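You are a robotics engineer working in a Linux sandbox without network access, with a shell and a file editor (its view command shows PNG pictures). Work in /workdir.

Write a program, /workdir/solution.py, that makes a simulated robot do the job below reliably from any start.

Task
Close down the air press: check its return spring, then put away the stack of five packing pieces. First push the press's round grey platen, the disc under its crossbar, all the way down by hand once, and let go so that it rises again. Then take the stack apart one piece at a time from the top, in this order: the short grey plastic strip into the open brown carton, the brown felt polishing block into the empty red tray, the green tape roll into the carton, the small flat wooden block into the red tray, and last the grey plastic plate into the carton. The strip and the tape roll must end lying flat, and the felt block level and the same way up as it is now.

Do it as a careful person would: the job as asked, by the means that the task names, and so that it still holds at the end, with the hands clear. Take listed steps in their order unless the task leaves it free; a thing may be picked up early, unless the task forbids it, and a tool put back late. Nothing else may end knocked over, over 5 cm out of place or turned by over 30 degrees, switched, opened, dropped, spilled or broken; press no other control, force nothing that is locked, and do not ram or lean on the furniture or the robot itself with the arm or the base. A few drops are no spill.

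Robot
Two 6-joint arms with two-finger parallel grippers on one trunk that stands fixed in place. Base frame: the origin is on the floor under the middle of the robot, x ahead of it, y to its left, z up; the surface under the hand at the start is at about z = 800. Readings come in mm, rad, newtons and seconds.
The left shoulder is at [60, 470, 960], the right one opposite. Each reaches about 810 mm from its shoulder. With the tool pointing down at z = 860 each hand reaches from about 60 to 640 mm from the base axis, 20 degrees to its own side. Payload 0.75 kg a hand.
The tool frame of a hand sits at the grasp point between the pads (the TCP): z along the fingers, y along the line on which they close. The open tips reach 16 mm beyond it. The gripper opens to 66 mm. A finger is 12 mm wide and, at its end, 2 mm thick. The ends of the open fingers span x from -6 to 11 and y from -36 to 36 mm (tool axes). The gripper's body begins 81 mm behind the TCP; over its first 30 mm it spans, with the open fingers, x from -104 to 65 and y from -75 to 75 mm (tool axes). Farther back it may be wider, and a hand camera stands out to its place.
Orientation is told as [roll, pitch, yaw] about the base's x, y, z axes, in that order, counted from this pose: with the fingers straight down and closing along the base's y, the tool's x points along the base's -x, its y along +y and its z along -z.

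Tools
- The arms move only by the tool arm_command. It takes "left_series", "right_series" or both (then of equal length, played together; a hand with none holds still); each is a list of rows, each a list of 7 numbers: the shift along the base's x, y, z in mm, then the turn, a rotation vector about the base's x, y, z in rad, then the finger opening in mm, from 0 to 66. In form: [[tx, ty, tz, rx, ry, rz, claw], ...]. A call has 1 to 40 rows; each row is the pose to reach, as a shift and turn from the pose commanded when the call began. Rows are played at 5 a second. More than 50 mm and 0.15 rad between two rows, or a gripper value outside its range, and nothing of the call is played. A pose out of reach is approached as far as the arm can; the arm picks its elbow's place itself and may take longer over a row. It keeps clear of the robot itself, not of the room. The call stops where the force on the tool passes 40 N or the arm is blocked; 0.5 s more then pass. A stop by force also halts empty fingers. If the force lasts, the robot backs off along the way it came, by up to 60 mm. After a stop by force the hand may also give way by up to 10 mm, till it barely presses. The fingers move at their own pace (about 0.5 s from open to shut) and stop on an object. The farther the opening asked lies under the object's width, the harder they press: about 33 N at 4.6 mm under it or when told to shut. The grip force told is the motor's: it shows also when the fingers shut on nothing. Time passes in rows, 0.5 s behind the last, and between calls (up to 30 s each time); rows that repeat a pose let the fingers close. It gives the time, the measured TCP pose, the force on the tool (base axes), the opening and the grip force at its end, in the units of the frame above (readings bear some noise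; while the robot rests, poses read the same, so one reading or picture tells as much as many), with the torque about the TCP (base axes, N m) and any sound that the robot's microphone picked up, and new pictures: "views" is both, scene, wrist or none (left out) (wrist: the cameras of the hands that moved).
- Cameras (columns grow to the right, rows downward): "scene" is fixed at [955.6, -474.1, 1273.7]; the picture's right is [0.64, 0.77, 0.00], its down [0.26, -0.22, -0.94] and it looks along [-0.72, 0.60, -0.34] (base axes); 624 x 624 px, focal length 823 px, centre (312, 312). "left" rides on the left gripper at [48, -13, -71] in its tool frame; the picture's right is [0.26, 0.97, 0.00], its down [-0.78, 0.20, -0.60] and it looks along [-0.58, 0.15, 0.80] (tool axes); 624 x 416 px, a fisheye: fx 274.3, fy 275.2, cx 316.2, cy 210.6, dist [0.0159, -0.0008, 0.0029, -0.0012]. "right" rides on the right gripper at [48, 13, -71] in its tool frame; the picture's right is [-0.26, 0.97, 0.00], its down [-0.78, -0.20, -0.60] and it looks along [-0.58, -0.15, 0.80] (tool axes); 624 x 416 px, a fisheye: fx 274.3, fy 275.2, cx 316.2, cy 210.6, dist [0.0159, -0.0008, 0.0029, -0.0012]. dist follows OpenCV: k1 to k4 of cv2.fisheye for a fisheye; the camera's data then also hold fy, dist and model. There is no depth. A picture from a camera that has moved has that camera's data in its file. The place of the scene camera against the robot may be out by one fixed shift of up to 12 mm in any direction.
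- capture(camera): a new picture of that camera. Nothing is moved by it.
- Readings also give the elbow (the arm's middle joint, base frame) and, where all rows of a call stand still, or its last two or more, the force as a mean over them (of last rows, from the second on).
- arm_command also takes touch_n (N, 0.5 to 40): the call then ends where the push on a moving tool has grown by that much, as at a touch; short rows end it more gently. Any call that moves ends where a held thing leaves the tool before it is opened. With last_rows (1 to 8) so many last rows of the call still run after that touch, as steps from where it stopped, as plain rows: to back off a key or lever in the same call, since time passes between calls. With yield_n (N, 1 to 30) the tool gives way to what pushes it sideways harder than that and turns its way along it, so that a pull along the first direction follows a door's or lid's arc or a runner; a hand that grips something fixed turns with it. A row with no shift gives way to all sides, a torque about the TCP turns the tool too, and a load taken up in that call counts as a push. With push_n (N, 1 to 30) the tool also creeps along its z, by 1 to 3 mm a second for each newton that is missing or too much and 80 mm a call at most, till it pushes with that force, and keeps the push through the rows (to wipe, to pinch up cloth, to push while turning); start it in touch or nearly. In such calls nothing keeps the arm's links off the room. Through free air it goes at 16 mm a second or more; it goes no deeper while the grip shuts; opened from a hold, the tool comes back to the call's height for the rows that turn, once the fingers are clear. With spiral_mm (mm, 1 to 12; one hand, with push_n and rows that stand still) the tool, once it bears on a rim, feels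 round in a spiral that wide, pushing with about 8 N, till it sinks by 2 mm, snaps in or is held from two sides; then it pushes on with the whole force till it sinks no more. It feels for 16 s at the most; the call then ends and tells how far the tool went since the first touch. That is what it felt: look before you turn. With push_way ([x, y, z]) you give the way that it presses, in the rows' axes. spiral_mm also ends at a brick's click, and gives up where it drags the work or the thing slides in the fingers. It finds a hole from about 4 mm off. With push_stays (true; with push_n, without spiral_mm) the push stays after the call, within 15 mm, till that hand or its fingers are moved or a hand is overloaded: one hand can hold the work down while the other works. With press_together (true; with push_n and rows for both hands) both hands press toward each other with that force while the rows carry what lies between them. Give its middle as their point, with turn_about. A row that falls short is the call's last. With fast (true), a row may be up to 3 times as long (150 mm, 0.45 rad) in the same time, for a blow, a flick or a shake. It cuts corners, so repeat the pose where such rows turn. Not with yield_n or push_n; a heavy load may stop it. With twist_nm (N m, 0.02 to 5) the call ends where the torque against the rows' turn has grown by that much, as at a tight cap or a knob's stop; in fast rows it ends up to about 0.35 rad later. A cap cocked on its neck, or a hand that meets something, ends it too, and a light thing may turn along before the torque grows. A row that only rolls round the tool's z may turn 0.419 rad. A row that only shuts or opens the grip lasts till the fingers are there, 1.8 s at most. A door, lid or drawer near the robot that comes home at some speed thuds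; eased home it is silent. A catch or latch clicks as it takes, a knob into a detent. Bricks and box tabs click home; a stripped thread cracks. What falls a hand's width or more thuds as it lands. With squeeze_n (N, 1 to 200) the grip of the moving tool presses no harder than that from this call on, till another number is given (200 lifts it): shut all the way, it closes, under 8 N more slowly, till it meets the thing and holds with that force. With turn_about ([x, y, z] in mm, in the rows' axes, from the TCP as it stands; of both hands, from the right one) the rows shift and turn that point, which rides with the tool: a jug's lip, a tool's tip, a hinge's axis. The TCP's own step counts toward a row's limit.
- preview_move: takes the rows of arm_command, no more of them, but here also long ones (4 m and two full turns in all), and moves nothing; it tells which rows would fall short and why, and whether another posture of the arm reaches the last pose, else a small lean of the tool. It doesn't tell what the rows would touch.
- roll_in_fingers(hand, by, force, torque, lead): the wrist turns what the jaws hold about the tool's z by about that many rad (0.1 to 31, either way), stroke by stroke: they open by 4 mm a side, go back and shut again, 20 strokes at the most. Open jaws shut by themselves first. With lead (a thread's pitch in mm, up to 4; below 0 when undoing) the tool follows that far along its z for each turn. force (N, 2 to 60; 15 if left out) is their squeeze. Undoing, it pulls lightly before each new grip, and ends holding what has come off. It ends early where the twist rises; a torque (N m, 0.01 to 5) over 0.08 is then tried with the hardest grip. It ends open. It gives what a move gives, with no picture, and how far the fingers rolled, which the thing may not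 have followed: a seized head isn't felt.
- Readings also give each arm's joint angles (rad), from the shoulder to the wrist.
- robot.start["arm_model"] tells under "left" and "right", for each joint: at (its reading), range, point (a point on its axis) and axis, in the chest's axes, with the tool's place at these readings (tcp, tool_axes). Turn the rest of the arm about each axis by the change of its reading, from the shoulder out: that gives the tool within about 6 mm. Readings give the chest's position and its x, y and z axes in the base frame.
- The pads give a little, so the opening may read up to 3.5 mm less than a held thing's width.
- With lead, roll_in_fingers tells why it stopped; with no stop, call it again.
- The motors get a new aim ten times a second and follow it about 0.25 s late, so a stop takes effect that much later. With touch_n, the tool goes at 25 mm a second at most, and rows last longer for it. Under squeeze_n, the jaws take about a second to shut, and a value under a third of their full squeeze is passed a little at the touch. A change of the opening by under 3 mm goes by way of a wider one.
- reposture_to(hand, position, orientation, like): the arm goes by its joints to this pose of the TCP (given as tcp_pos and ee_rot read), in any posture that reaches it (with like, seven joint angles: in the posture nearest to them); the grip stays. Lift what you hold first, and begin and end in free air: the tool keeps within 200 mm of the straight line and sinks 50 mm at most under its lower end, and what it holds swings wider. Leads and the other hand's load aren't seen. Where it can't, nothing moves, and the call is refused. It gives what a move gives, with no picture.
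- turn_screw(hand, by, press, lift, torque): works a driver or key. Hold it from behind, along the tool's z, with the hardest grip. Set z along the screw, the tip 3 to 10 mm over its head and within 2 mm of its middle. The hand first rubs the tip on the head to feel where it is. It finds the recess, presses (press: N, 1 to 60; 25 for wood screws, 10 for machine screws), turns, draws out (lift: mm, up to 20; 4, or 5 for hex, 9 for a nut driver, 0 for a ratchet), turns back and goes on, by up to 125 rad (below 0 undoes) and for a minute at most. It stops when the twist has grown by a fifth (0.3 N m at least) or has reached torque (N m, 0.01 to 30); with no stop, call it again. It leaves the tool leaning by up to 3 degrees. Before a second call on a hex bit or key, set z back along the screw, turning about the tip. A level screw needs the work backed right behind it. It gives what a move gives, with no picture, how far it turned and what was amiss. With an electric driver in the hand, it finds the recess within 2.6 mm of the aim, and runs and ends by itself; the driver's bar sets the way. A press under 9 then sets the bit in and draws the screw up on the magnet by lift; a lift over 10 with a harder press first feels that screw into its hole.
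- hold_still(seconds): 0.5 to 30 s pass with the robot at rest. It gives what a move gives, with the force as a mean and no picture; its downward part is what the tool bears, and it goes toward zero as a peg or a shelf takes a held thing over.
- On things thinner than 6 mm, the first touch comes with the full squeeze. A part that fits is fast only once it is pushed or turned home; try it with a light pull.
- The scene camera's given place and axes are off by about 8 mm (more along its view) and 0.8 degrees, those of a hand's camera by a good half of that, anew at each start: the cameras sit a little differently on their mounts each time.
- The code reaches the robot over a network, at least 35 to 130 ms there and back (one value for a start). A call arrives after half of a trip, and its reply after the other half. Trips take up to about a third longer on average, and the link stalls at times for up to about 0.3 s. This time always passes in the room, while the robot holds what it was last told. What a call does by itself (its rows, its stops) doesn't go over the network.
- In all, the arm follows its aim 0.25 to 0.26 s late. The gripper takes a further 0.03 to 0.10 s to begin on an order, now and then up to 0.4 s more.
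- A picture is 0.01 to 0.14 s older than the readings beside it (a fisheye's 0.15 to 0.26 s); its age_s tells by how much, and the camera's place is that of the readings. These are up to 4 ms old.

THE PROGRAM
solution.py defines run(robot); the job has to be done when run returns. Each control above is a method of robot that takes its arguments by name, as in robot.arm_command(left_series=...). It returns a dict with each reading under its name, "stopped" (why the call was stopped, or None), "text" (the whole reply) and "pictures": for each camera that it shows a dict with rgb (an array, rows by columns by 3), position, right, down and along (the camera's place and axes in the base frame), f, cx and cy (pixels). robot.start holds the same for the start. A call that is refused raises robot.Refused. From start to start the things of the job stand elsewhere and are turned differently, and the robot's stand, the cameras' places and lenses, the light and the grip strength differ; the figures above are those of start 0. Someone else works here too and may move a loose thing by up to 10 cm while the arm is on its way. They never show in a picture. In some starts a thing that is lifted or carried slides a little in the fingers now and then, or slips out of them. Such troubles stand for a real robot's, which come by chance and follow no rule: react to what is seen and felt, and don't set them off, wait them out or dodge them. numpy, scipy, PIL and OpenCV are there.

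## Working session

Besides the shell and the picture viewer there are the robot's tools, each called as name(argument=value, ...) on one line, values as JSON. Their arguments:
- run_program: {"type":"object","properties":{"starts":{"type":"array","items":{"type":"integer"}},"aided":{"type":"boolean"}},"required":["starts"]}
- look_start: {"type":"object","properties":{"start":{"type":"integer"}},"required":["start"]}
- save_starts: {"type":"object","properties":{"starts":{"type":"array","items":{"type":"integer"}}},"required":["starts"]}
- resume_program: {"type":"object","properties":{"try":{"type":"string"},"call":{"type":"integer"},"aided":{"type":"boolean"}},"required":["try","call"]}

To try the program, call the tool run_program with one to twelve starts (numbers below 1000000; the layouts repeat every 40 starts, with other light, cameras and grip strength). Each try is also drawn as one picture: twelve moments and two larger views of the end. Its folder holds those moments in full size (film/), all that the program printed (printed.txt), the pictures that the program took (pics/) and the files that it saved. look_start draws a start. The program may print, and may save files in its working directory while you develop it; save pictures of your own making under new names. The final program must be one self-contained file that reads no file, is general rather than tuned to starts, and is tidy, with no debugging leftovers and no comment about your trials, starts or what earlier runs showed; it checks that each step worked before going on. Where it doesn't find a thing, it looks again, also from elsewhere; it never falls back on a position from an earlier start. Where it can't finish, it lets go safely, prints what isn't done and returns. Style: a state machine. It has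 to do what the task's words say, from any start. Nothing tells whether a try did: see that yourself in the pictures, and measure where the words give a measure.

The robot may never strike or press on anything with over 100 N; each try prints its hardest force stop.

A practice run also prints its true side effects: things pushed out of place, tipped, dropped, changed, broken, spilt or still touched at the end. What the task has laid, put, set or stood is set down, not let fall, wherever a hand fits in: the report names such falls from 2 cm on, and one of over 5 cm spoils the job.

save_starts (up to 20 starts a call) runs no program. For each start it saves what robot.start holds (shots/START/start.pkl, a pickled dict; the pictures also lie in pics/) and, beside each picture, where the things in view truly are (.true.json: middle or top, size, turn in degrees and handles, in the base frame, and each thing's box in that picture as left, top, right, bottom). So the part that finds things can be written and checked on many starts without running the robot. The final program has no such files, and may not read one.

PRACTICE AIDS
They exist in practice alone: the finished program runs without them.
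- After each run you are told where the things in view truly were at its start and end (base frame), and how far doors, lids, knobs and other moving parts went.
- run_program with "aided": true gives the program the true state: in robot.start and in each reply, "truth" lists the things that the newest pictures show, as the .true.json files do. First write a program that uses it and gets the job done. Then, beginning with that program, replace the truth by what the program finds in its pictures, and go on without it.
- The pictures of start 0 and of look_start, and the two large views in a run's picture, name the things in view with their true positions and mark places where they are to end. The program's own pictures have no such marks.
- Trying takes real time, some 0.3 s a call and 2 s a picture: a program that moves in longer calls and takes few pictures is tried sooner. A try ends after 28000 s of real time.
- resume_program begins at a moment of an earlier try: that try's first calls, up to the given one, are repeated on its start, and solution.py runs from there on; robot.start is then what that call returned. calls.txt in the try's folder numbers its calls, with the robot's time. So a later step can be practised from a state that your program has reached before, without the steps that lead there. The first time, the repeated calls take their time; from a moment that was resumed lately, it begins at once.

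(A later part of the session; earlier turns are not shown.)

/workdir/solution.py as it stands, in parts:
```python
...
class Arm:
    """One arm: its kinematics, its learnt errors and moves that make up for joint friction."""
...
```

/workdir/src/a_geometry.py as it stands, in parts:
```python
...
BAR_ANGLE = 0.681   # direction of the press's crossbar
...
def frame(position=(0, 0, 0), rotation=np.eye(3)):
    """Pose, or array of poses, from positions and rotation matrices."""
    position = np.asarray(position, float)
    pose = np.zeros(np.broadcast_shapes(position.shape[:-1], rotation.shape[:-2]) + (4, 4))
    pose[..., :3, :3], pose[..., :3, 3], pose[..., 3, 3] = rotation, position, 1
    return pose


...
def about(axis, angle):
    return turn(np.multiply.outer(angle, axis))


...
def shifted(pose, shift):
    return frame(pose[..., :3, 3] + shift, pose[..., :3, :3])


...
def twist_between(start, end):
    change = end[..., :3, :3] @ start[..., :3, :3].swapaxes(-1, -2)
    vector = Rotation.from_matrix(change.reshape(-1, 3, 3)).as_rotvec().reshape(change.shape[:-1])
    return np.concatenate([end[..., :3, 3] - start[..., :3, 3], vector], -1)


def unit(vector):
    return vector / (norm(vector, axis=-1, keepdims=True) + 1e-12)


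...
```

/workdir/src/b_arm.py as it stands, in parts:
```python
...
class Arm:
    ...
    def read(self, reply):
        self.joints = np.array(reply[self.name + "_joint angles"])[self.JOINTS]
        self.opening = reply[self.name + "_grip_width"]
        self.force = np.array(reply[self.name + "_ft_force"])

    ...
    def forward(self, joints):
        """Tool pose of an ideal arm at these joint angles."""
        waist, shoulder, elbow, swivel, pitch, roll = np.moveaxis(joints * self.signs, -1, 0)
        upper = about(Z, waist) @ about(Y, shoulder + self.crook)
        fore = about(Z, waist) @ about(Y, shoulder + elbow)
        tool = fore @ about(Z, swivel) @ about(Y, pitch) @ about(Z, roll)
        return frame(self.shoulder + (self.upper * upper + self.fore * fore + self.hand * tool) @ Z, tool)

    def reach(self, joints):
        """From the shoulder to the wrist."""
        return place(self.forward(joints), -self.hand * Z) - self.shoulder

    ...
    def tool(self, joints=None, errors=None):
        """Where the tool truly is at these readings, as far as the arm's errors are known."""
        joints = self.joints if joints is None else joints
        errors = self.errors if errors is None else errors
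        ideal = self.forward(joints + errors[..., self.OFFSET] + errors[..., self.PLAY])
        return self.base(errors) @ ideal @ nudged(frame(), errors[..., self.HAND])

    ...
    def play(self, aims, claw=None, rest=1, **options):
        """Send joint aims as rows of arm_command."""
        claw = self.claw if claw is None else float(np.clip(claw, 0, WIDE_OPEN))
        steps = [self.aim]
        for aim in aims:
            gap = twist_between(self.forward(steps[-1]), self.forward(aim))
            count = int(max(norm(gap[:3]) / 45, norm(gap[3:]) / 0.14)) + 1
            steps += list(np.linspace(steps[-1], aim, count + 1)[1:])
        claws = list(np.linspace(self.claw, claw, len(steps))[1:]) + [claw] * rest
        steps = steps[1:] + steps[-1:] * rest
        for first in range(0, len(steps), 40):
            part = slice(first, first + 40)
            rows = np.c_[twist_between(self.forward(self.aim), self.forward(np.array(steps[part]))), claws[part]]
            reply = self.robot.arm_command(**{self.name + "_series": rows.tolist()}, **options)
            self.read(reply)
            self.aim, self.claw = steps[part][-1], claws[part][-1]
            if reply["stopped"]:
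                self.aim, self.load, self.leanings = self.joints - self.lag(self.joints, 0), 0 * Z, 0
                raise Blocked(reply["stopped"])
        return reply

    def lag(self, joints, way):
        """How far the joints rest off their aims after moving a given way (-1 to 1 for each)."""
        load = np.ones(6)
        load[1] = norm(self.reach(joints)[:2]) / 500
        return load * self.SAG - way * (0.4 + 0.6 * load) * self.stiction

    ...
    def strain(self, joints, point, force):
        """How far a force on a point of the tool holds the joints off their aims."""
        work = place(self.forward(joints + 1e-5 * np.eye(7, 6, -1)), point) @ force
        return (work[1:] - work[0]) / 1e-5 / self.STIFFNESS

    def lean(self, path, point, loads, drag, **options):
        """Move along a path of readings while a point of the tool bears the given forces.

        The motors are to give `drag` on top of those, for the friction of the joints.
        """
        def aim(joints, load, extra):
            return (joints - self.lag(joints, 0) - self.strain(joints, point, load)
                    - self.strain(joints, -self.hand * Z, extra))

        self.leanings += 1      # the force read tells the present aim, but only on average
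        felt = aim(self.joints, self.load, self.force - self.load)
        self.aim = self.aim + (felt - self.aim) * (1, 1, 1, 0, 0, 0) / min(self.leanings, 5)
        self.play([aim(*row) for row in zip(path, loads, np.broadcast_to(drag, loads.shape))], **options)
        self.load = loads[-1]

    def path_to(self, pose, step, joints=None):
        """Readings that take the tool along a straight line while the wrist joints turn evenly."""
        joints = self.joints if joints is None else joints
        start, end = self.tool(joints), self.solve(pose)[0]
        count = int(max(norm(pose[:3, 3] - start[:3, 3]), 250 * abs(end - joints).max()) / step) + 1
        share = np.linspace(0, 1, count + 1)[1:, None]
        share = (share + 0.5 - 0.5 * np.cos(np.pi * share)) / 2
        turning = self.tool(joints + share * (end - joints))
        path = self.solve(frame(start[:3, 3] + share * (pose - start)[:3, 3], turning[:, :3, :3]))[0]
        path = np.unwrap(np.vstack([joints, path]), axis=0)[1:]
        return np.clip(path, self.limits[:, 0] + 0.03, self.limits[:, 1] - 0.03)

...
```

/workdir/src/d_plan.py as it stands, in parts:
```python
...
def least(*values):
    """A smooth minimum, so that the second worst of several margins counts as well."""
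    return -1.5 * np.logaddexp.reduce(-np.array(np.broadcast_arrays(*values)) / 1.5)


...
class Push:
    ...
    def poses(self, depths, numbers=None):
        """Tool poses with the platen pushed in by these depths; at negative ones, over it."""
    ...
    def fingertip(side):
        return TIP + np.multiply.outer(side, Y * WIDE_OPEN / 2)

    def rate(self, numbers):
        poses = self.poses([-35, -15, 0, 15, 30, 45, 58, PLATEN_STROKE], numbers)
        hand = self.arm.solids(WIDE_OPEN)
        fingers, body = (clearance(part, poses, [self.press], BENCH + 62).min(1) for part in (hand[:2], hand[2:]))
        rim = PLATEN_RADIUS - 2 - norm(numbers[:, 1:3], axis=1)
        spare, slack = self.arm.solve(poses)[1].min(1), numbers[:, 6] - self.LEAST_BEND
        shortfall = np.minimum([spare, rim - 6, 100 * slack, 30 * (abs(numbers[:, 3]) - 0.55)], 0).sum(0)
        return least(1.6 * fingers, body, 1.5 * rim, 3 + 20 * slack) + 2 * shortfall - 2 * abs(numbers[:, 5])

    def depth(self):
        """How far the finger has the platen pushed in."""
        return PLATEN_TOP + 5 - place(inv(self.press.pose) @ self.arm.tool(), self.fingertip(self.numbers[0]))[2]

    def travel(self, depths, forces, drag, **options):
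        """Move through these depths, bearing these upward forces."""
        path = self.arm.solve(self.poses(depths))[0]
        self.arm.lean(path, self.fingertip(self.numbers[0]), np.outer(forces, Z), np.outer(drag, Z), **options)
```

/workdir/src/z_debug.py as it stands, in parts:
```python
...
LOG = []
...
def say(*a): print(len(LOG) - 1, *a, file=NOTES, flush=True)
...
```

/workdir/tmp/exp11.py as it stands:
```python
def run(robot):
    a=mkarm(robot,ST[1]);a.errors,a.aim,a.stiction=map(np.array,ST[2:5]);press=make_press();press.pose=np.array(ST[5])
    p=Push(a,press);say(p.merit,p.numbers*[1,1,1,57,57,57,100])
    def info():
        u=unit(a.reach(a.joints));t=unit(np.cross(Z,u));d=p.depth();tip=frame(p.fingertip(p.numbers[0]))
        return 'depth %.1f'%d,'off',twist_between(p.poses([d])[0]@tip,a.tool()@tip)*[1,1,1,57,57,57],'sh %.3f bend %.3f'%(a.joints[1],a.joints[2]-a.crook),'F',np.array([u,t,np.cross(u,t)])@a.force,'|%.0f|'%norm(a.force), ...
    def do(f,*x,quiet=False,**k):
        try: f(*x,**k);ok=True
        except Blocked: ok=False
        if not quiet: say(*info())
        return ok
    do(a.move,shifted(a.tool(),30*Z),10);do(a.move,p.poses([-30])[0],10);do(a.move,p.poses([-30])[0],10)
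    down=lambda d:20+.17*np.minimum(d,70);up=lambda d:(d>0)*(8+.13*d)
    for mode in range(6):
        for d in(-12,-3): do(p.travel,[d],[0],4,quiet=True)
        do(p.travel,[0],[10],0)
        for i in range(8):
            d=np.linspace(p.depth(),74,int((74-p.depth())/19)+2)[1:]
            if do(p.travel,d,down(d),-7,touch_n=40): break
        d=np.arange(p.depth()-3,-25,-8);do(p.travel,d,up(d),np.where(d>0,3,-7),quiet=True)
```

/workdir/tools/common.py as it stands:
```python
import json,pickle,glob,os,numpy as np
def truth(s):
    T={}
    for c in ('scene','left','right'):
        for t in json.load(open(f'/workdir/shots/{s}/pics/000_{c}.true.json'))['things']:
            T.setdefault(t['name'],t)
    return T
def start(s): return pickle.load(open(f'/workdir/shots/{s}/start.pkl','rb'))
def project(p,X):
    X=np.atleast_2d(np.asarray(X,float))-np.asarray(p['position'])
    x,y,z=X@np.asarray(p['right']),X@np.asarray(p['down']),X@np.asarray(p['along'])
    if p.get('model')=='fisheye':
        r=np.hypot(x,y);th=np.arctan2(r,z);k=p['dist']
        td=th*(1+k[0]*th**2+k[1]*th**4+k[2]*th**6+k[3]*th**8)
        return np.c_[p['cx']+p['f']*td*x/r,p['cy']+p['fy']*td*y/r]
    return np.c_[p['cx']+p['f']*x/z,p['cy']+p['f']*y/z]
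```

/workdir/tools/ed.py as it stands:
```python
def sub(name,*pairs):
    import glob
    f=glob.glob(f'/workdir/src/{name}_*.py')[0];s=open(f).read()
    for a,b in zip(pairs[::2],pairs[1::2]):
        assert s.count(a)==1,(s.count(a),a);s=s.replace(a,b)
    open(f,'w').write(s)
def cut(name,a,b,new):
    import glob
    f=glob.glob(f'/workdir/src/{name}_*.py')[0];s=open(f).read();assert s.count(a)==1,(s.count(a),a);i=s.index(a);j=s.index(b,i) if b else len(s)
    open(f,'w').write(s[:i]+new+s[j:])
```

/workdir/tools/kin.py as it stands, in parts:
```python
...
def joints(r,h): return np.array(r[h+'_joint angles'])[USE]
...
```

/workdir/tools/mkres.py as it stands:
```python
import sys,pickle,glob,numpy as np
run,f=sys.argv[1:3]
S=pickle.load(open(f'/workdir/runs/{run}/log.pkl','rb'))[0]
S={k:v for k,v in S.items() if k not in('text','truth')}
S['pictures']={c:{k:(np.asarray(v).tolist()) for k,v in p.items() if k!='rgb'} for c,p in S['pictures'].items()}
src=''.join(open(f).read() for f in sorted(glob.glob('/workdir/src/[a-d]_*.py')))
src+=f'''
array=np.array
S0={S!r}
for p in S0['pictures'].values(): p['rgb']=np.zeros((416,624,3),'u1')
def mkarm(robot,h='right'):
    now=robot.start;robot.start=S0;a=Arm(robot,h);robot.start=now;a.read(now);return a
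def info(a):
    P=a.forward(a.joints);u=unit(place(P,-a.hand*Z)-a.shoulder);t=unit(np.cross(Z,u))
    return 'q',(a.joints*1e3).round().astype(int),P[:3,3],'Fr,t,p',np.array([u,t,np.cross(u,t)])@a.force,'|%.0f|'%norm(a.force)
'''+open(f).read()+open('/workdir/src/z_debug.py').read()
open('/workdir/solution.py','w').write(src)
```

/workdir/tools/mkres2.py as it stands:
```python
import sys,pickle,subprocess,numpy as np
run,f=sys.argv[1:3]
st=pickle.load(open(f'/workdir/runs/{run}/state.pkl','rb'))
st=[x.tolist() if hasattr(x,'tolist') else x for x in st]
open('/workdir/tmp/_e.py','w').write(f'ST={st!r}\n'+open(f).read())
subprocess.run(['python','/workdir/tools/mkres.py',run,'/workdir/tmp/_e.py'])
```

```bash
cd /workdir && cat $(ls -d runs/* | tail -1)/notes.txt
```

```text
0 1.220381462829864 [ -1.   -4.2  23.6 -35.1  52.8  -2.   36.9]
1 depth -22.6 off [10.6 -2.1  0.  17.9 19.1  2.7] sh 1.107 bend 0.092 F [16.6  2.3 -8.8] |19| t 71.7
2 depth -27.8 off [ 1.3 -0.6  0.  -0.4  0.2  0.4] sh 1.059 bend 0.413 F [31.4 -0.3 -9.1] |33| t 76.5
3 depth -42.8 off [ 2.9 -2.8  0.   0.1 -0.4 -0.4] sh 1.056 bend 0.380 F [22.9  0.6 -6.3] |24| t 77.7
6 depth 0.1 off [-3.7  5.  -0.   0.2  0.2  0.5] sh 1.086 bend 0.443 F [-19.2   0.8  14.8] |24| t 80.8
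7 STOP stopped in row 8 (right hand): the force on the tool changed by as much as was a 9
7 depth 53.3 off [-6.   2.  -0.   3.9  3.  -0.7] sh 1.061 bend 0.408 F [-5.6  0.2  2.4] |6| t 85.9
8 STOP stopped in row 3 (right hand): F at 40 N (t 5
8 depth 43.3 off [-4.   2.7 -0.   9.1  6.4 -0.4] sh 1.045 bend 0.408 F [-4.3  0.8  4.9] |7| t 89.7
9 STOP stopped in row 3 (right hand): F at 40 N (t 6
9 depth 34.4 off [-2.3  3.7 -0.  11.9  7.8 -0.1] sh 1.038 bend 0.410 F [-5.6  1.2  4.6] |7| t 93.7
10 STOP stopped in row 7 (right hand): F at 40 N (t 8
10 depth 46.8 off [-6.   0.6 -0.   9.2  6.7 -1.2] sh 1.040 bend 0.413 F [-1.1  1.3  4.3] |5| t 99.6
11 STOP stopped in row 4 (right hand): F at 40 N (t 6
11 depth 41.6 off [-6.   2.1 -0.  10.2  7.2 -1. ] sh 1.037 bend 0.415 F [-4.2  0.6  3.8] |6| t 104.8
12 STOP stopped in row 3 (right hand): the force on the tool changed by as much as was a 6
12 depth 31.5 off [-3.5  2.7 -0.  12.7  8.4 -0.5] sh 1.031 bend 0.417 F [-6.6  0.7  4.1] |8| t 109.9
13 STOP stopped in row 7 (right hand): F at 40 N (t 8
13 depth 39.4 off [-4.9  1.8 -0.  11.8  7.9 -1.3] sh 1.038 bend 0.406 F [3.7 1.2 4.9] |6| t 116.1
14 STOP stopped in row 6 (right hand): F at 40 N (t 6
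14 depth 49.4 off [-4.7  2.9 -0.  10.1  7.1 -1.4] sh 1.058 bend 0.373 F [5.2 0.3 0.8] |5| t 121.9
18 depth -0.0 off [-2.7  4.6 -0.  -0.   0.4  0.6] sh 1.087 bend 0.439 F [15.6  3.3 12.9] |21| t 127.9
19 STOP stopped in row 9 (right hand): F at 45 N (t 9
19 depth 58.2 off [-4.5 -0.3 -0.   6.1  5.2 -0.9] sh 1.061 bend 0.383 F [-7.1  0.8  6.4] |10| t 133.3
20 STOP stopped in row 3 (right hand): F at 40 N (t 4
20 depth 48.7 off [-3.4  0.3 -0.  13.6  9.3 -1.2] sh 1.031 bend 0.406 F [-0.7  1.   6. ] |6| t 138.1
21 STOP stopped in row 3 (right hand): F at 40 N (t 6
21 depth 39.6 off [-3.9  2.1 -0.  11.5  8.1 -0.8] sh 1.040 bend 0.401 F [-7.5  3.8  5.7] |10| t 143.0
22 STOP stopped in row 3 (right hand): F at 40 N (t 6
22 depth 29.6 off [-2.7  3.2 -0.  12.9  8.6 -0. ] sh 1.028 bend 0.422 F [-6.3  1.2  4.5] |8| t 147.3
23 STOP stopped in row 5 (right hand): F at 40 N (t 8
23 depth 29.0 off [-4.7  2.5 -0.   9.7  6.5 -0.8] sh 1.042 bend 0.418 F [-9.5  2.   4.5] |11| t 152.6
24 STOP stopped in row 3 (right hand): F at 40 N (t 8
24 depth 22.9 off [-3.5  3.8 -0.   9.1  6.1  0.2] sh 1.040 bend 0.431 F [-4.9  0.5  3.6] |6| t 157.2
25 STOP stopped in row 6 (right hand): F at 40 N (t 8
25 depth 33.9 off [-4.9  3.6 -0.   9.4  6.3 -0.8] sh 1.049 bend 0.404 F [1.  0.8 4. ] |4| t 162.8
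26 STOP stopped in row 8 (right hand): F at 40 N (t 8
26 depth 49.9 off [-6.5  0.5 -0.  13.7  9.3 -1.9] sh 1.026 bend 0.415 F [1.9 2.1 5.7] |6| t 169.3
30 depth 33.7 off [ -7.    2.5  -0.  -12.6  -5.5   1.6] sh 1.117 bend 0.438 F [2.1 0.5 3.8] |4| t 175.4
31 STOP stopped in row 7 (right hand): F at 49 N (t 9
31 depth 59.4 off [-16.9  10.9  -0.1  -1.7   2.5   2.1] sh 1.061 bend 0.410 F [ 7.3 -0.3  1.3] |7| t 180.3
32 STOP stopped in row 3 (right hand): F at 40 N (t 4
32 depth 64.9 off [-18.5  12.7  -0.1   1.4   4.    1.2] sh 1.058 bend 0.396 F [-4.4 -0.7 -2.6] |5| t 185.0
33 STOP stopped in row 2 (right hand): the force on the tool changed by as much as was a 4
33 depth 63.8 off [-17.3  14.6  -0.1   4.4   5.7   0.4] sh 1.073 bend 0.352 F [-25.5  -1.4   2. ] |26| t 189.1
34 STOP stopped in row 3 (right hand): F at 40 N (t 4
34 depth 65.8 off [-17.6  13.4  -0.1   3.9   4.9   0.8] sh 1.054 bend 0.396 F [22.   0.7  1.3] |22| t 193.4
35 STOP stopped in row 3 (right hand): F at 40 N (t 4
35 depth 65.3 off [-17.2  12.6  -0.1   4.7   5.1   0.6] sh 1.045 bend 0.413 F [-1.1  0.5  1.5] |2| t 197.4
36 STOP stopped in row 3 (right hand): the force on the tool changed by as much as was a 4
36 depth 66.3 off [-16.4  10.2  -0.1   4.4   5.    0.3] sh 1.045 bend 0.413 F [-13.4  -0.    0.7] |13| t 202.0
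37 STOP stopped in row 3 (right hand): F at 40 N (t 4
37 depth 67.8 off [-16.8   9.5  -0.1   3.5   4.7   0.2] sh 1.049 bend 0.406 F [-19.5  -0.4   0.7] |20| t 207.2
38 STOP stopped in row 2 (right hand): F at 40 N (t 4
38 depth 67.8 off [-16.6   8.2  -0.1   3.6   4.5   0.4] sh 1.037 bend 0.432 F [-14.9  -0.2   1.9] |15| t 211.0
39 STOP stopped in row 4 (right hand): F at 40 N (t 15
40 STOP stopped in row 6 (right hand): the arm was blocked (hand on something outside);  6
42 depth 35.3 off [-4.7 -8.5  0.  -4.  -4.8 -3. ] sh 1.100 bend 0.446 F [-20.1  -2.1  12.7] |24| t 216.7
43 STOP stopped in row 8 (right hand): F at 41 N (t 8
43 depth 64.0 off [-15.8   0.3  -0.    0.3   3.7  -1.5] sh 1.061 bend 0.394 F [-9.7 -0.5  1.7] |10| t 221.8
44 STOP stopped in row 3 (right hand): the force on the tool changed by as much as was a 4
44 depth 67.3 off [-15.6   3.9  -0.    1.4   4.2  -0.7] sh 1.061 bend 0.387 F [-16.6   0.    1.6] |17| t 226.1
45 STOP stopped in row 3 (right hand): F at 40 N (t 4
45 depth 68.8 off [-15.4   4.   -0.    2.4   4.4  -0.5] sh 1.049 bend 0.408 F [-18.5  -0.9   1.1] |19| t 230.7
46 STOP stopped in row 3 (right hand): F at 41 N (t 4
46 depth 69.7 off [-15.2   4.1  -0.    2.6   4.5  -0.7] sh 1.052 bend 0.401 F [-14.3   0.3   2.3] |14| t 235.6
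47 STOP stopped in row 3 (right hand): the force on the tool changed by as much as was a 4
47 depth 68.1 off [-14.4   5.   -0.    4.3   4.5  -0.8] sh 1.042 bend 0.422 F [-16.8   0.4   1.8] |17| t 239.3
48 STOP stopped in row 3 (right hand): F at 40 N (t 4
48 depth 70.3 off [-14.6   4.8  -0.    3.1   4.5  -1. ] sh 1.058 bend 0.389 F [ 1.2 -0.6  1. ] |2| t 243.6
49 STOP stopped in row 3 (right hand): F at 40 N (t 4
49 depth 69.3 off [-13.1   2.7  -0.    4.1   4.6  -1.2] sh 1.047 bend 0.411 F [-15.4  -0.2   1. ] |15| t 247.8
50 STOP stopped in row 3 (right hand): F at 41 N (t 4
50 depth 69.7 off [-12.3   2.   -0.    3.8   4.2  -1.5] sh 1.051 bend 0.406 F [-26.3  -0.    2.1] |26| t 252.6
51 STOP stopped in row 10 (right hand): F at 41 N ( 15
52 STOP stopped in row 4 (right hand): the arm was blocked (hand on something outside);  4
53 STOP stopped in row 4 (right hand): the arm was blocked (hand on something outside);  4
54 STOP stopped in row 4 (right hand): the arm was blocked (hand on something outside);  4
54 depth 36.7 off [ -2.2 -16.9   0.    1.1  -4.1  -5.9] sh 1.087 bend 0.452 F [-7.3  0.3  0.7] |7| t 259.8
55 STOP stopped in row 3 (right hand): F at 41 N (t 6
55 depth 58.0 off [-7.6 -9.   0.  -0.7  0.8 -3.1] sh 1.070 bend 0.411 F [10.5  0.5  0.4] |11| t 264.7
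56 STOP stopped in row 3 (right hand): F at 43 N (t 4
56 depth 68.9 off [-12.4  -2.5  -0.    1.4   3.4  -2. ] sh 1.056 bend 0.403 F [-7.8 -0.7  1. ] |8| t 269.6
57 STOP stopped in row 3 (right hand): F at 40 N (t 4
57 depth 70.0 off [-11.7  -1.6  -0.    2.5   4.   -1.8] sh 1.056 bend 0.397 F [-8.  -0.9  1.1] |8| t 273.8
58 STOP stopped in row 3 (right hand): F at 40 N (t 4
58 depth 71.1 off [-12.7   0.2  -0.    2.4   4.   -1.5] sh 1.056 bend 0.396 F [-16.6   0.4   2.3] |17| t 278.6
59 STOP stopped in row 3 (right hand): F at 40 N (t 4
59 depth 72.4 off [-11.7   0.   -0.    1.8   3.4  -1.3] sh 1.058 bend 0.397 F [-20.1  -0.4   1.9] |20| t 282.9
60 STOP stopped in row 4 (right hand): F at 40 N (t 4
60 depth 70.5 off [-11.3   1.1  -0.    3.5   3.9  -1.4] sh 1.052 bend 0.406 F [-15.7   0.2   2.1] |16| t 288.1
61 STOP stopped in row 3 (right hand): F at 40 N (t 4
61 depth 71.0 off [-11.1   0.3  -0.    3.    3.8  -1.6] sh 1.056 bend 0.399 F [-17.1  -1.4   1.6] |17| t 292.1
62 STOP stopped in row 3 (right hand): F at 40 N (t 4
62 depth 71.5 off [-11.    0.9  -0.    2.9   3.6  -1.5] sh 1.059 bend 0.394 F [-12.4  -0.7   1.8] |13| t 296.0
63 STOP stopped in row 11 (right hand): F at 46 N ( 15
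64 STOP stopped in row 4 (right hand): the arm was blocked (hand on something outside);  4
65 STOP stopped in row 4 (right hand): the arm was blocked (hand on something outside);  4
66 STOP stopped in row 4 (right hand): the arm was blocked (hand on something outside);  4
66 depth 38.0 off [  0.1 -22.7   0.    2.1  -3.7  -7.4] sh 1.091 bend 0.436 F [-28.4  -0.1   2.2] |29| t 303.1
67 STOP stopped in row 3 (right hand): F at 40 N (t 6
67 depth 56.3 off [ -4.5 -14.7   0.   -0.   -0.1  -3.8] sh 1.056 bend 0.450 F [-3.9 -0.9  0.9] |4| t 307.7
68 STOP stopped in row 3 (right hand): F at 40 N (t 4
68 depth 67.9 off [-10.7  -7.8  -0.    0.7   2.7  -3.1] sh 1.056 bend 0.410 F [-1.5  0.6  0.9] |2| t 311.8
69 STOP stopped in row 3 (right hand): F at 43 N (t 4
69 depth 70.6 off [-11.8  -3.7  -0.    1.8   3.6  -1.8] sh 1.047 bend 0.418 F [ 2.6 -0.5  1.4] |3| t 316.9
70 STOP stopped in row 3 (right hand): F at 40 N (t 4
70 depth 71.7 off [-10.9  -3.9  -0.    1.6   3.5  -1.7] sh 1.052 bend 0.408 F [-6.1 -0.2  0.9] |6| t 321.1
71 STOP stopped in row 3 (right hand): the force on the tool changed by as much as was a 4
71 depth 71.9 off [-9.8 -3.2 -0.   1.7  3.2 -1.3] sh 1.051 bend 0.413 F [-12.2   0.    2.5] |12| t 326.0
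72 STOP stopped in row 3 (right hand): the force on the tool changed by as much as was a 4
72 depth 71.2 off [-9.1 -2.4 -0.   2.3  3.4 -1.3] sh 1.054 bend 0.406 F [-7.5  0.   1.7] |8| t 330.1
73 STOP stopped in row 3 (right hand): the force on the tool changed by as much as was a 4
73 depth 72.2 off [-8.8 -2.  -0.   1.8  2.8 -1.1] sh 1.054 bend 0.411 F [ 1.2 -0.7  0.7] |2| t 334.1
74 STOP stopped in row 3 (right hand): the force on the tool changed by as much as was a 4
74 depth 72.1 off [-8.4 -1.6 -0.   2.   2.8 -0.9] sh 1.054 bend 0.411 F [ 1.9 -0.3  0.3] |2| t 338.6
75 STOP stopped in row 11 (right hand): F at 40 N ( 15
```

```bash
cd /workdir && python - <<'EOF'
s=open('/workdir/tmp/exp11.py').read()
s=s[:s.index('    do(a.move,shifted')]+'''    do(a.move,shifted(a.tool(),30*Z),10);do(a.move,a.tool()@frame(-60*Z),10)
    q=a.joints.copy();q[1]=.8;q[2]=a.crook+.45;q[4]=.7;do(a.follow,np.linspace(a.joints,q,12)[1:])
    def row(dq,**k):
        n=a.aim+dq;t0=LOG[-1]['time']
        r=robot.arm_command(right_series=[twist_between(a.forward(a.aim),a.forward(n)).tolist()+[66]],**k);a.read(r);a.aim=a.joints.copy() if r['stopped'] else n
        u=unit(a.reach(a.joints));t=unit(np.cross(Z,u))
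        say(k,(a.joints*1e3).round(),np.array([u,t,np.cross(u,t)])@a.force,'%.1fs'%(r['time']-t0))
    for i in range(8): row(np.array([0,0,0,0,-.4*(-1)**i,0]),fast=True,touch_n=40)
    for i in range(6): row(np.array([0,0,0,0,-.4*(-1)**i,0]),fast=True,touch_n=[8,8,4,4,2,2][i])
    for i in range(4): row(np.array([0,-.02,-.025,0,-.1*(-1)**i,0]),touch_n=40)
    for i in range(4): row(np.array([0,.02,.025,0,-.1*(-1)**i,0]),touch_n=40)
'''
open('/workdir/tmp/exp12.py','w').write(s)
EOF
python tools/mkres2.py 020_start3 tmp/exp12.py
```

```text
(no output)
```

resume_program(try="020_start3", call=17)

```text
start 3: the program ran to its end; ended at 106 s after 25 calls; force stops 0; side effects: none; picture: runs/023_start3/film.png
truly, at the start (base frame, mm): press platen middle [701.0, -93.0, 946.0], slid to -0.0 (shut 0.0, open 70.0); short grey plastic strip middle [410.0, -80.0, 882.0], turned -90.0 degrees; coaster carton middle [466.0, 76.0, 822.0], turned -171.0 degrees; felt polishing block middle [410.0, -80.0, 858.0], turned -90.0 degrees; red parts tray middle [349.0, -269.0, 816.0], turned 163.0 degrees; insulating tape middle [410.0, -80.0, 832.0], turned -90.0 degrees; wooden packing piece middle [410.0, -80.0, 819.0], turned -90.0 degrees; grey plastic plate middle [410.0, -80.0, 807.0], turned -90.0 degrees; clamp pad middle [577.0, -184.0, 830.0], slid to -0.0 (shut 0.0, open 30.0); pine blank middle [622.0, 197.0, 834.0], turned -88.0 degrees
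truly, at the end (base frame, mm): press platen middle [701.0, -93.0, 946.0], slid to -0.0 (shut 0.0, open 70.0); short grey plastic strip middle [410.0, -80.0, 882.0], turned -90.0 degrees; coaster carton middle [466.0, 76.0, 822.0], turned -171.0 degrees; felt polishing block middle [410.0, -80.0, 858.0], turned -90.0 degrees; red parts tray middle [349.0, -269.0, 816.0], turned 163.0 degrees; insulating tape middle [410.0, -80.0, 832.0], turned -90.0 degrees; wooden packing piece middle [410.0, -80.0, 819.0], turned -90.0 degrees; grey plastic plate middle [410.0, -80.0, 807.0], turned -90.0 degrees; grooved pine coaster middle [719.0, -214.0, 864.0], turned -90.0 degrees; clamp pad middle [577.0, -184.0, 830.0], slid to -0.0 (shut 0.0, open 30.0); pine blank middle [622.0, 197.0, 834.0], turned -88.0 degrees; pine blank middle [621.0, 197.0, 822.0], turned -88.0 degrees; blue glue dauber middle [740.0, 195.0, 826.0], turned -80.0 degrees; black suction head middle [703.0, -345.0, 885.0], turned -90.0 degrees; transfer pusher middle [731.0, -319.0, 873.0], slid to -0.0 (shut 0.0, open 122.0); black vacuum lever middle [863.0, 215.0, 883.0], turned to -25.0 degrees (shut -25.0, open 25.0)
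truly, parts that move: press platen slides from 0 (shut) to 70 (open) mm: -0 at the start, -0 to -0 on the way, -0 at the end; clamp pad slides from 0 (shut) to 30 (open) mm: -0 at the start, -0 to -0 on the way, -0 at the end; transfer pusher slides from 0 (shut) to 122 (open) mm: -0 at the start, -0 to -0 on the way, -0 at the end; black vacuum lever turns from -25 (shut) to 25 (open) degrees: -25 at the start, -25 to -25 on the way, -25 at the end
```

```bash
cd /workdir && cat $(ls -d runs/* | tail -1)/notes.txt; cat runs/017_start1/notes.txt | cut -c1-110
```

```text
0 1.220381462829864 [ -1.   -4.2  23.6 -35.1  52.8  -2.   36.9]
1 depth -21.5 off [10.4 -1.7  0.  17.9 19.1  2.7] sh 1.112 bend 0.085 F [10.2  1.5 -9. ] |14| t 71.6
2 depth -52.4 off [-31.4 -21.8  -0.   15.3  20.5   2.6] sh 0.752 bend 0.671 F [30.2  0.3 -7.7] |31| t 75.6
3 depth -122.7 off [  1.2 -13.6   0.   16.3  14.7   4.7] sh 0.810 bend 0.427 F [-30.8  -1.3   4.2] |31| t 78.8
4 {'fast': True, 'touch_n': 40} [ 761.  813.  658. -750.  307.  949.] [-4.5 -0.5 -0.9] 0.8s
5 {'fast': True, 'touch_n': 40} [ 761.  813.  684. -737.  654.  942.] [-1.5 -1.1 -3.3] 0.8s
6 {'fast': True, 'touch_n': 40} [ 761.  810.  625. -717.  319.  920.] [-21.   -3.4   7.5] 0.8s
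7 {'fast': True, 'touch_n': 40} [ 763.  812.  670. -721.  668.  927.] [-0.8  0.3 -3.5] 0.8s
8 {'fast': True, 'touch_n': 40} [ 761.  812.  660. -749.  305.  949.] [-10.1  -1.8   0.9] 0.8s
9 {'fast': True, 'touch_n': 40} [ 754.  810.  646. -709.  670.  911.] [-21.9  -1.    2.8] 0.8s
10 {'fast': True, 'touch_n': 40} [ 756.  810.  618. -693.  321.  887.] [-21.6  -4.2   7.4] 0.8s
11 {'fast': True, 'touch_n': 40} [ 757.  812.  625. -703.  696.  902.] [-16.5  -1.2   2.3] 0.9s
12 STOP stopped in row 1 (right hand): the force on the tool changed by as much as was a 1
12 {'fast': True, 'touch_n': 8} [ 759.  813.  623. -712.  651.  909.] [ 9.7 -0.3  0.3] 1.1s
13 STOP stopped in row 1 (right hand): the force on the tool changed by as much as was a 1
13 {'fast': True, 'touch_n': 8} [ 759.  813.  639. -723.  684.  925.] [-16.3  -0.3   0.1] 1.0s
14 STOP stopped in row 1 (right hand): the force on the tool changed by as much as was a 1
14 {'fast': True, 'touch_n': 4} [ 759.  813.  641. -721.  632.  923.] [-1.5 -0.1  1.8] 1.0s
15 STOP stopped in row 1 (right hand): the force on the tool changed by as much as was a 1
15 {'fast': True, 'touch_n': 4} [ 759.  813.  644. -728.  635.  932.] [ 3.3  0.3 -0.2] 0.8s
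16 STOP stopped in row 1 (right hand): the force on the tool changed by as much as was a 1
16 {'fast': True, 'touch_n': 2} [ 759.  813.  651. -728.  632.  934.] [-12.3  -0.2   0.8] 0.9s
17 STOP stopped in row 1 (right hand): the force on the tool changed by as much as was a 1
17 {'fast': True, 'touch_n': 2} [ 759.  815.  651. -731.  634.  939.] [17.9  1.8 -1.1] 0.7s
18 {'touch_n': 40} [ 759.  812.  620. -719.  543.  927.] [-6.2  0.5 -2. ] 2.3s
19 {'touch_n': 40} [ 759.  810.  574. -717.  642.  920.] [24.1  2.1 -5.8] 1.6s
20 {'touch_n': 40} [ 759.  799.  522. -688.  564.  890.] [-6.9 -0.8 -3.2] 2.3s
21 {'touch_n': 40} [ 757.  794.  489. -693.  656.  888.] [-4.  -0.9 -6.4] 1.5s
22 {'touch_n': 40} [ 759.  796.  517. -700.  559.  902.] [22.9  3.4 -5.5] 1.6s
23 {'touch_n': 40} [ 759.  798.  565. -714.  644.  915.] [-1.5 -0.3 -1.8] 2.4s
24 {'touch_n': 40} [ 759.  801.  581. -712.  552.  918.] [6.1 1.5 3.8] 1.3s
25 {'touch_n': 40} [ 763.  808.  628. -724.  635.  927.] [5.2 0.3 2.5] 2.3s
6 shift 0.008 628:631.8 628:629.3 628:630.1 628:630.5 628:630.7 628:630.6 | q [ 859  953  628 -885  944  770] 
12 shift 0.04 628:631.8 628:630.5 628:630.5 628:629.7 628:629.9 628:629.9 | q [ 859  955  628 -885  944  770] 
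18 shift 0.09 628:629.5 628:629.1 630:636.9 632:637.5 632:637.3 634:639.9 | q [ 859  956  634 -885  944  768] 
24 shift 0.19 634:638.9 634:636.6 634:639.6 634:636.6 635:637.9 635:636.9 | q [ 859  956  635 -885  944  768] 
30 shift 0.29 635:636.9 635:637.4 635:635.0 635:634.9 635:634.1 628:623.6 | q [ 857  956  628 -880  948  759] 
36 shift 0.45 627:632.0 627:626.4 627:627.6 627:628.7 627:628.6 627:623.6 | q [ 857  956  627 -878  949  756] 
42 roll 0.0004 627:625.4 627:624.0 627:624.6 627:625.5 625:626.6 627:629.8 | q [ 857  958  627 -878  949  756]
48 roll 0.0009 627:626.8 627:627.7 627:626.4 614:612.1 614:614.1 614:614.3 | q [ 857  958  614 -876  962  756]
54 roll 0.0019 613:614.8 613:615.2 613:615.1 613:615.0 621:617.7 618:613.6 | q [ 859  958  618 -878  958  770]
60 roll 0.004 618:614.3 616:614.9 616:615.9 621:627.3 623:628.1 623:627.8 | q [ 859  960  623 -881  955  798] 
66 roll 0.009 625:624.2 611:606.8 614:619.8 616:621.8 616:615.6 611:606.7 | q [ 859  960  611 -880  962  843] 
76 push 607:603.5 607:610.3 607:607.4 607:606.1 607:605.7 607:605.1 607:603.9 607:604.5 606:603.6 606:601.1 | 
76 0.953, 0.529]
right_ft_force: [-8.6, -10.3, -3.6]
right_ft_torque: [0.12, -0.24, 0.23]
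right_grip_width: 66.0
right_finger_force: 0.0
right_joint angles: [0.859, 0.96, 0.0, 0.606, -0.873, 0.97, 0.838]
right_elbow: [243.1, -258.0, 1082.7]
right joints allow a turn about the tool's z of: [2.094, -3.84]
chest position: [0.1, -0.1, 960.0]
chest axes: [[1.0, 0.0, 0.0], [0.0, 1.0, 0.0], [0.0, 0.0, 1.0]]
```

```bash
cd /workdir && grep -v '^[0-9]* go' runs/013_start9/notes.txt | cut -c1-210 | head -50; grep -n -A22 'def info' runs/013_start9/solution.py | cut -c1-220 | head -40; python - <<'EOF'
exec(open('/workdir/tools/dev.py').read())
a=Arm(types.SimpleNamespace(start=start(0)),'right');print(a.limits.round(3).tolist(),a.crook,a.upper,a.fore,a.hand,a.shoulder)
L=pickle.load(open('runs/013_start9/log.pkl','rb'))
for i,r in enumerate(L):
    t=[l for l in r['text'].split('\n') if 'reach' in l or 'short' in l]
    if t: print(i,t)
EOF
```

```text
11 aligned True
11 tray [ 331.7 -266.1  816. ]
11 carton [352.7  15.9 822.5]
11 press [ 656.5 -143.7  800. ]
11 stack [ 364.5 -130.4  845. ]
893:    def info():
894-        u=unit(a.reach(a.joints));t=unit(np.cross(Z,u));d=p.depth()
895-        return 'depth %.1f'%d,'off',twist_between(p.poses([d])[0],a.tool())*[1,1,1,57,57,57],'bend %.3f'%a.bend(),'lag',((a.joints-a.aim)*1e3).round(),'F',np.array([u,t,np.cross(u,t)])@a.force,'|%.0f|'%norm(a.force)
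896-    go(a,p.poses([-35])[0]@frame(-90*Z));look(a)
897-    p.refine(p.numbers[None],np.geomspace(.5,.1,12));say(p.merit,p.numbers*K)
898-    def persist(f,*x):
899-        for i in range(6):
900-            try: return f(*x)
901-            except Blocked: say(*info())
902-    persist(a.move,p.poses([-35])[0]@frame(-8*Z),10);look(a)
903-    for i in range(12):
904-        if p.depth()>-14: break
905-        persist(p.advance,7);say(*info())
906-    look(a);last=0
907-    for i in range(70):
908-        gain=persist(p.advance,5);say(*info());d2=p.depth()
909-        if a.burden()>33 or d2>80: break
910-    a.photograph()
911-    for i in range(40):
912-        if p.depth()<-28: break
913-        persist(p.advance,-10);say(*info())
914-    look(a);persist(a.move,p.poses([-35])[0]@frame(-90*Z),10);look(a)
915-    for spot,way in (((-110.8,16.4,105),X),((-110,-40,108),X)):
[[-3.054, 3.054], [-1.815, 1.222], [0.035, 3.107], [-3.054, 3.054], [-1.833, 2.199], [-3.054, 3.054]] 0.1958869290321925 305.83979466380765 299.9957666367978 199.7177508385271 [  60.  -470.1  960. ]
```

```bash
cd /workdir && cat > tmp/e.py <<'EOF'
from ed import *
cut('b','    def lean(','    def path_to','''    def lean(self, path, point, loads, drags, **options):
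        """Move along a path of readings while a point of the tool bears the given forces.

        Shoulder and elbow are to give the drags on top of those, for their own friction.
        """
        def aim(joints, before, load, drag):
            way = np.clip((joints - before) / 0.002, -1, 1) * (1, 0, 0, 1, 1, 1)
            return (joints - self.lag(joints, way) - self.strain(joints, point, load)
                    - self.strain(joints, -self.hand * Z, drag))

        self.leanings += 1      # the force read tells their present aims, but only on average
        felt = aim(self.joints, self.joints, self.load, self.force - self.load)
        self.aim = self.aim + (felt - self.aim) * (0, 1, 1, 0, 0, 0) / min(self.leanings, 3)
        self.play([aim(*row) for row in zip(path, [self.joints, *path], loads, drags)], **options)
        self.load = loads[-1]

''')
sub('d','np.outer(drag, Z),','np.outer(drag + 0 * np.array(depths), Z),')
sub('b','''self.aim, self.load, self.leanings = self.joints - self.lag(self.joints, 0), 0 * Z, 0''','''self.aim, self.load, self.leanings = self.joints, 0 * Z, 0''')
sub('d','''- 2 * abs(numbers[:, 5])''','''- 3 * sweep''','''        return least(1.6''','''        sweep = norm(twist_between(poses[:, 2], poses[:, -1])[:, 3:], axis=1)
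        return least(1.6''')
EOF
PYTHONPATH=tools python tmp/e.py
python - <<'EOF'
s=open('/workdir/tmp/exp11.py').read()
s=s[:s.index('    do(a.move,shifted')]+'''    do(a.move,shifted(a.tool(),30*Z),10);do(a.move,p.poses([-30])[0],10)
    down=lambda d:20+.17*np.minimum(d,70);up=lambda d:(d>0)*(8+.13*d)
    def short():
        u=unit(a.reach(a.joints));t=unit(np.cross(Z,u));d=p.depth();tip=frame(p.fingertip(p.numbers[0]));o=twist_between(p.poses([d])[0]@tip,a.tool()@tip)[:3]@about(Z,BAR_ANGLE)
        return 'd%.0f o%.0f,%.0f s%d b%d F%.0f,%.0f'%(d,*o[:2],a.joints[1]*1e3,(a.joints[2]-a.crook)*1e3,u@a.force,np.cross(u,t)@a.force)
    for rep in range(4):
      for flex,drag,end in((.07,-7,74),(.05,-11,82),(0.,-4,72)):
        p.FLEX=flex;out=[]
        for i in range(4):
            if do(a.move,p.poses([-9])[0],8,within=2.5,quiet=True): break
        out.append(short())
        do(p.travel,[0],[4],0,quiet=True);out.append(short())
        d=end*np.array([.05,.25,.45,.63,.78,.91,1])
        ok=do(p.travel,d,down(d),drag,quiet=True);out.append(('OK ' if ok else 'trip%s '%LOG[-1]['stopped'][15:17])+'/%d '%len(LOG[-1]['args']['right_series'])+short())
        say(flex,drag,' | '.join(out))
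        for i in range(4):
            d=np.linspace(p.depth()-3,-20,8)
            if do(p.travel,d,up(d),np.where(d>0,0,-7),quiet=True): break
'''
open('/workdir/tmp/exp11.py','w').write(s)
EOF
python tools/mkres2.py 020_start3 tmp/exp11.py
```

```text
(no output)
```

resume_program(try="020_start3", call=17)

```text
start 3: the program ran to its end; ended at 186 s after 65 calls; force stops 12, the hardest at 47 N; side effects: none; picture: runs/024_start3/film.png
truly, at the start (base frame, mm): press platen middle [701.0, -93.0, 946.0], slid to -0.0 (shut 0.0, open 70.0); short grey plastic strip middle [410.0, -80.0, 882.0], turned -90.0 degrees; coaster carton middle [466.0, 76.0, 822.0], turned -171.0 degrees; felt polishing block middle [410.0, -80.0, 858.0], turned -90.0 degrees; red parts tray middle [349.0, -269.0, 816.0], turned 163.0 degrees; insulating tape middle [410.0, -80.0, 832.0], turned -90.0 degrees; wooden packing piece middle [410.0, -80.0, 819.0], turned -90.0 degrees; grey plastic plate middle [410.0, -80.0, 807.0], turned -90.0 degrees; clamp pad middle [577.0, -184.0, 830.0], slid to -0.0 (shut 0.0, open 30.0); pine blank middle [622.0, 197.0, 834.0], turned -88.0 degrees
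truly, at the end (base frame, mm): press platen middle [701.0, -93.0, 946.0], slid to -0.0 (shut 0.0, open 70.0); short grey plastic strip middle [410.0, -80.0, 882.0], turned -90.0 degrees; coaster carton middle [466.0, 76.0, 822.0], turned -171.0 degrees; felt polishing block middle [410.0, -80.0, 858.0], turned -90.0 degrees; red parts tray middle [349.0, -269.0, 816.0], turned 163.0 degrees; insulating tape middle [410.0, -80.0, 832.0], turned -90.0 degrees; wooden packing piece middle [410.0, -80.0, 819.0], turned -90.0 degrees; grey plastic plate middle [410.0, -80.0, 807.0], turned -90.0 degrees; grooved pine coaster middle [719.0, -214.0, 864.0], turned -90.0 degrees; clamp pad middle [577.0, -184.0, 830.0], slid to -0.0 (shut 0.0, open 30.0); pine blank middle [622.0, 197.0, 834.0], turned -88.0 degrees; pine blank middle [621.0, 197.0, 822.0], turned -88.0 degrees; blue glue dauber middle [740.0, 195.0, 826.0], turned -80.0 degrees; transfer pusher middle [731.0, -319.0, 873.0], slid to -0.0 (shut 0.0, open 122.0); black suction head middle [703.0, -345.0, 885.0], turned -90.0 degrees; black vacuum lever middle [863.0, 215.0, 883.0], turned to -25.0 degrees (shut -25.0, open 25.0)
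truly, parts that move: press platen slides from 0 (shut) to 70 (open) mm: -0 at the start, -0 to 69.1 on the way, -0 at the end; clamp pad slides from 0 (shut) to 30 (open) mm: -0 at the start, -0 to -0 on the way, -0 at the end; transfer pusher slides from 0 (shut) to 122 (open) mm: -0 at the start, -0 to -0 on the way, -0 at the end; black vacuum lever turns from -25 (shut) to 25 (open) degrees: -25 at the start, -25 to -25 on the way, -25 at the end
```

```bash
cd /workdir && grep -v STOP $(ls -d runs/* | tail -1)/notes.txt;  grep -c STOP $(ls -d runs/* | tail -1)/notes.txt
```

```text
0 -0.4940375778346937 [ -1.    8.7  22.4 -36.4  56.9  21.1  36. ]
1 depth -19.7 off [-1.2 -8.7  0.  -6.4 23.9  8.9] sh 1.115 bend 0.082 F [ 3.6  0.9 -8.7] |9| t 71.9
2 depth -30.1 off [ 1.9 -1.1  0.  -0.4  0.1 -0.1] sh 1.091 bend 0.378 F [ 31.6   0.7 -10.1] |33| t 77.9
8 0.07 -7 d-9 o1,1 s1105 b417 F-16,5 | d-0 o0,4 s1110 b436 F18,3 | trip9  /9 d53 o-3,3 s1077 b394 F20,4
13 0.05 -11 d-8 o-1,0 s1101 b404 F32,-10 | d-2 o-1,-1 s1110 b406 F3,8 | trip8  /8 d48 o-0,1 s1080 b368 F2,4
17 0.0 -4 d-8 o-1,-1 s1107 b349 F32,-11 | d-1 o-1,1 s1107 b369 F19,5 | trip5  /9 d18 o-0,0 s1098 b383 F-8,2
21 0.07 -7 d-9 o0,1 s1094 b441 F32,-11 | d-1 o-0,1 s1107 b432 F-25,10 | trip9  /9 d48 o-3,2 s1077 b404 F-4,6
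25 0.05 -11 d-9 o0,1 s1103 b399 F-8,5 | d-1 o-0,0 s1108 b408 F-13,9 | OK /8 d70 o-6,5 s1073 b385 F-2,33
33 0.0 -4 d-7 o-0,0 s1101 b364 F-21,3 | d-2 o-1,0 s1108 b354 F7,3 | trip5  /9 d16 o-0,-0 s1096 b373 F-7,2
38 0.07 -7 d-9 o0,-2 s1103 b420 F1,2 | d-3 o0,1 s1108 b424 F-6,5 | trip9  /9 d55 o-4,2 s1073 b387 F-9,7
42 0.05 -11 d-9 o-0,1 s1100 b410 F-3,2 | d-0 o-1,3 s1105 b420 F2,7 | trip8  /8 d54 o-3,3 s1073 b378 F-10,6
46 0.0 -4 d-10 o0,-0 s1108 b345 F-10,4 | d-1 o0,2 s1107 b373 F24,3 | trip6  /9 d18 o0,2 s1091 b385 F-10,4
54 0.07 -7 d-10 o0,0 s1103 b415 F-27,6 | d-2 o1,2 s1112 b420 F-11,5 | trip8  /9 d46 o-2,2 s1082 b403 F18,1
59 0.05 -11 d-7 o-0,1 s1105 b399 F-28,5 | d-2 o-0,-1 s1107 b406 F7,4 | trip9  /9 d57 o-4,2 s1079 b368 F4,4
64 0.0 -4 d-11 o1,0 s1112 b333 F20,-9 | d-1 o-0,3 s1101 b380 F-9,8 | trip6  /9 d23 o-0,4 s1094 b380 F-13,3
12
```

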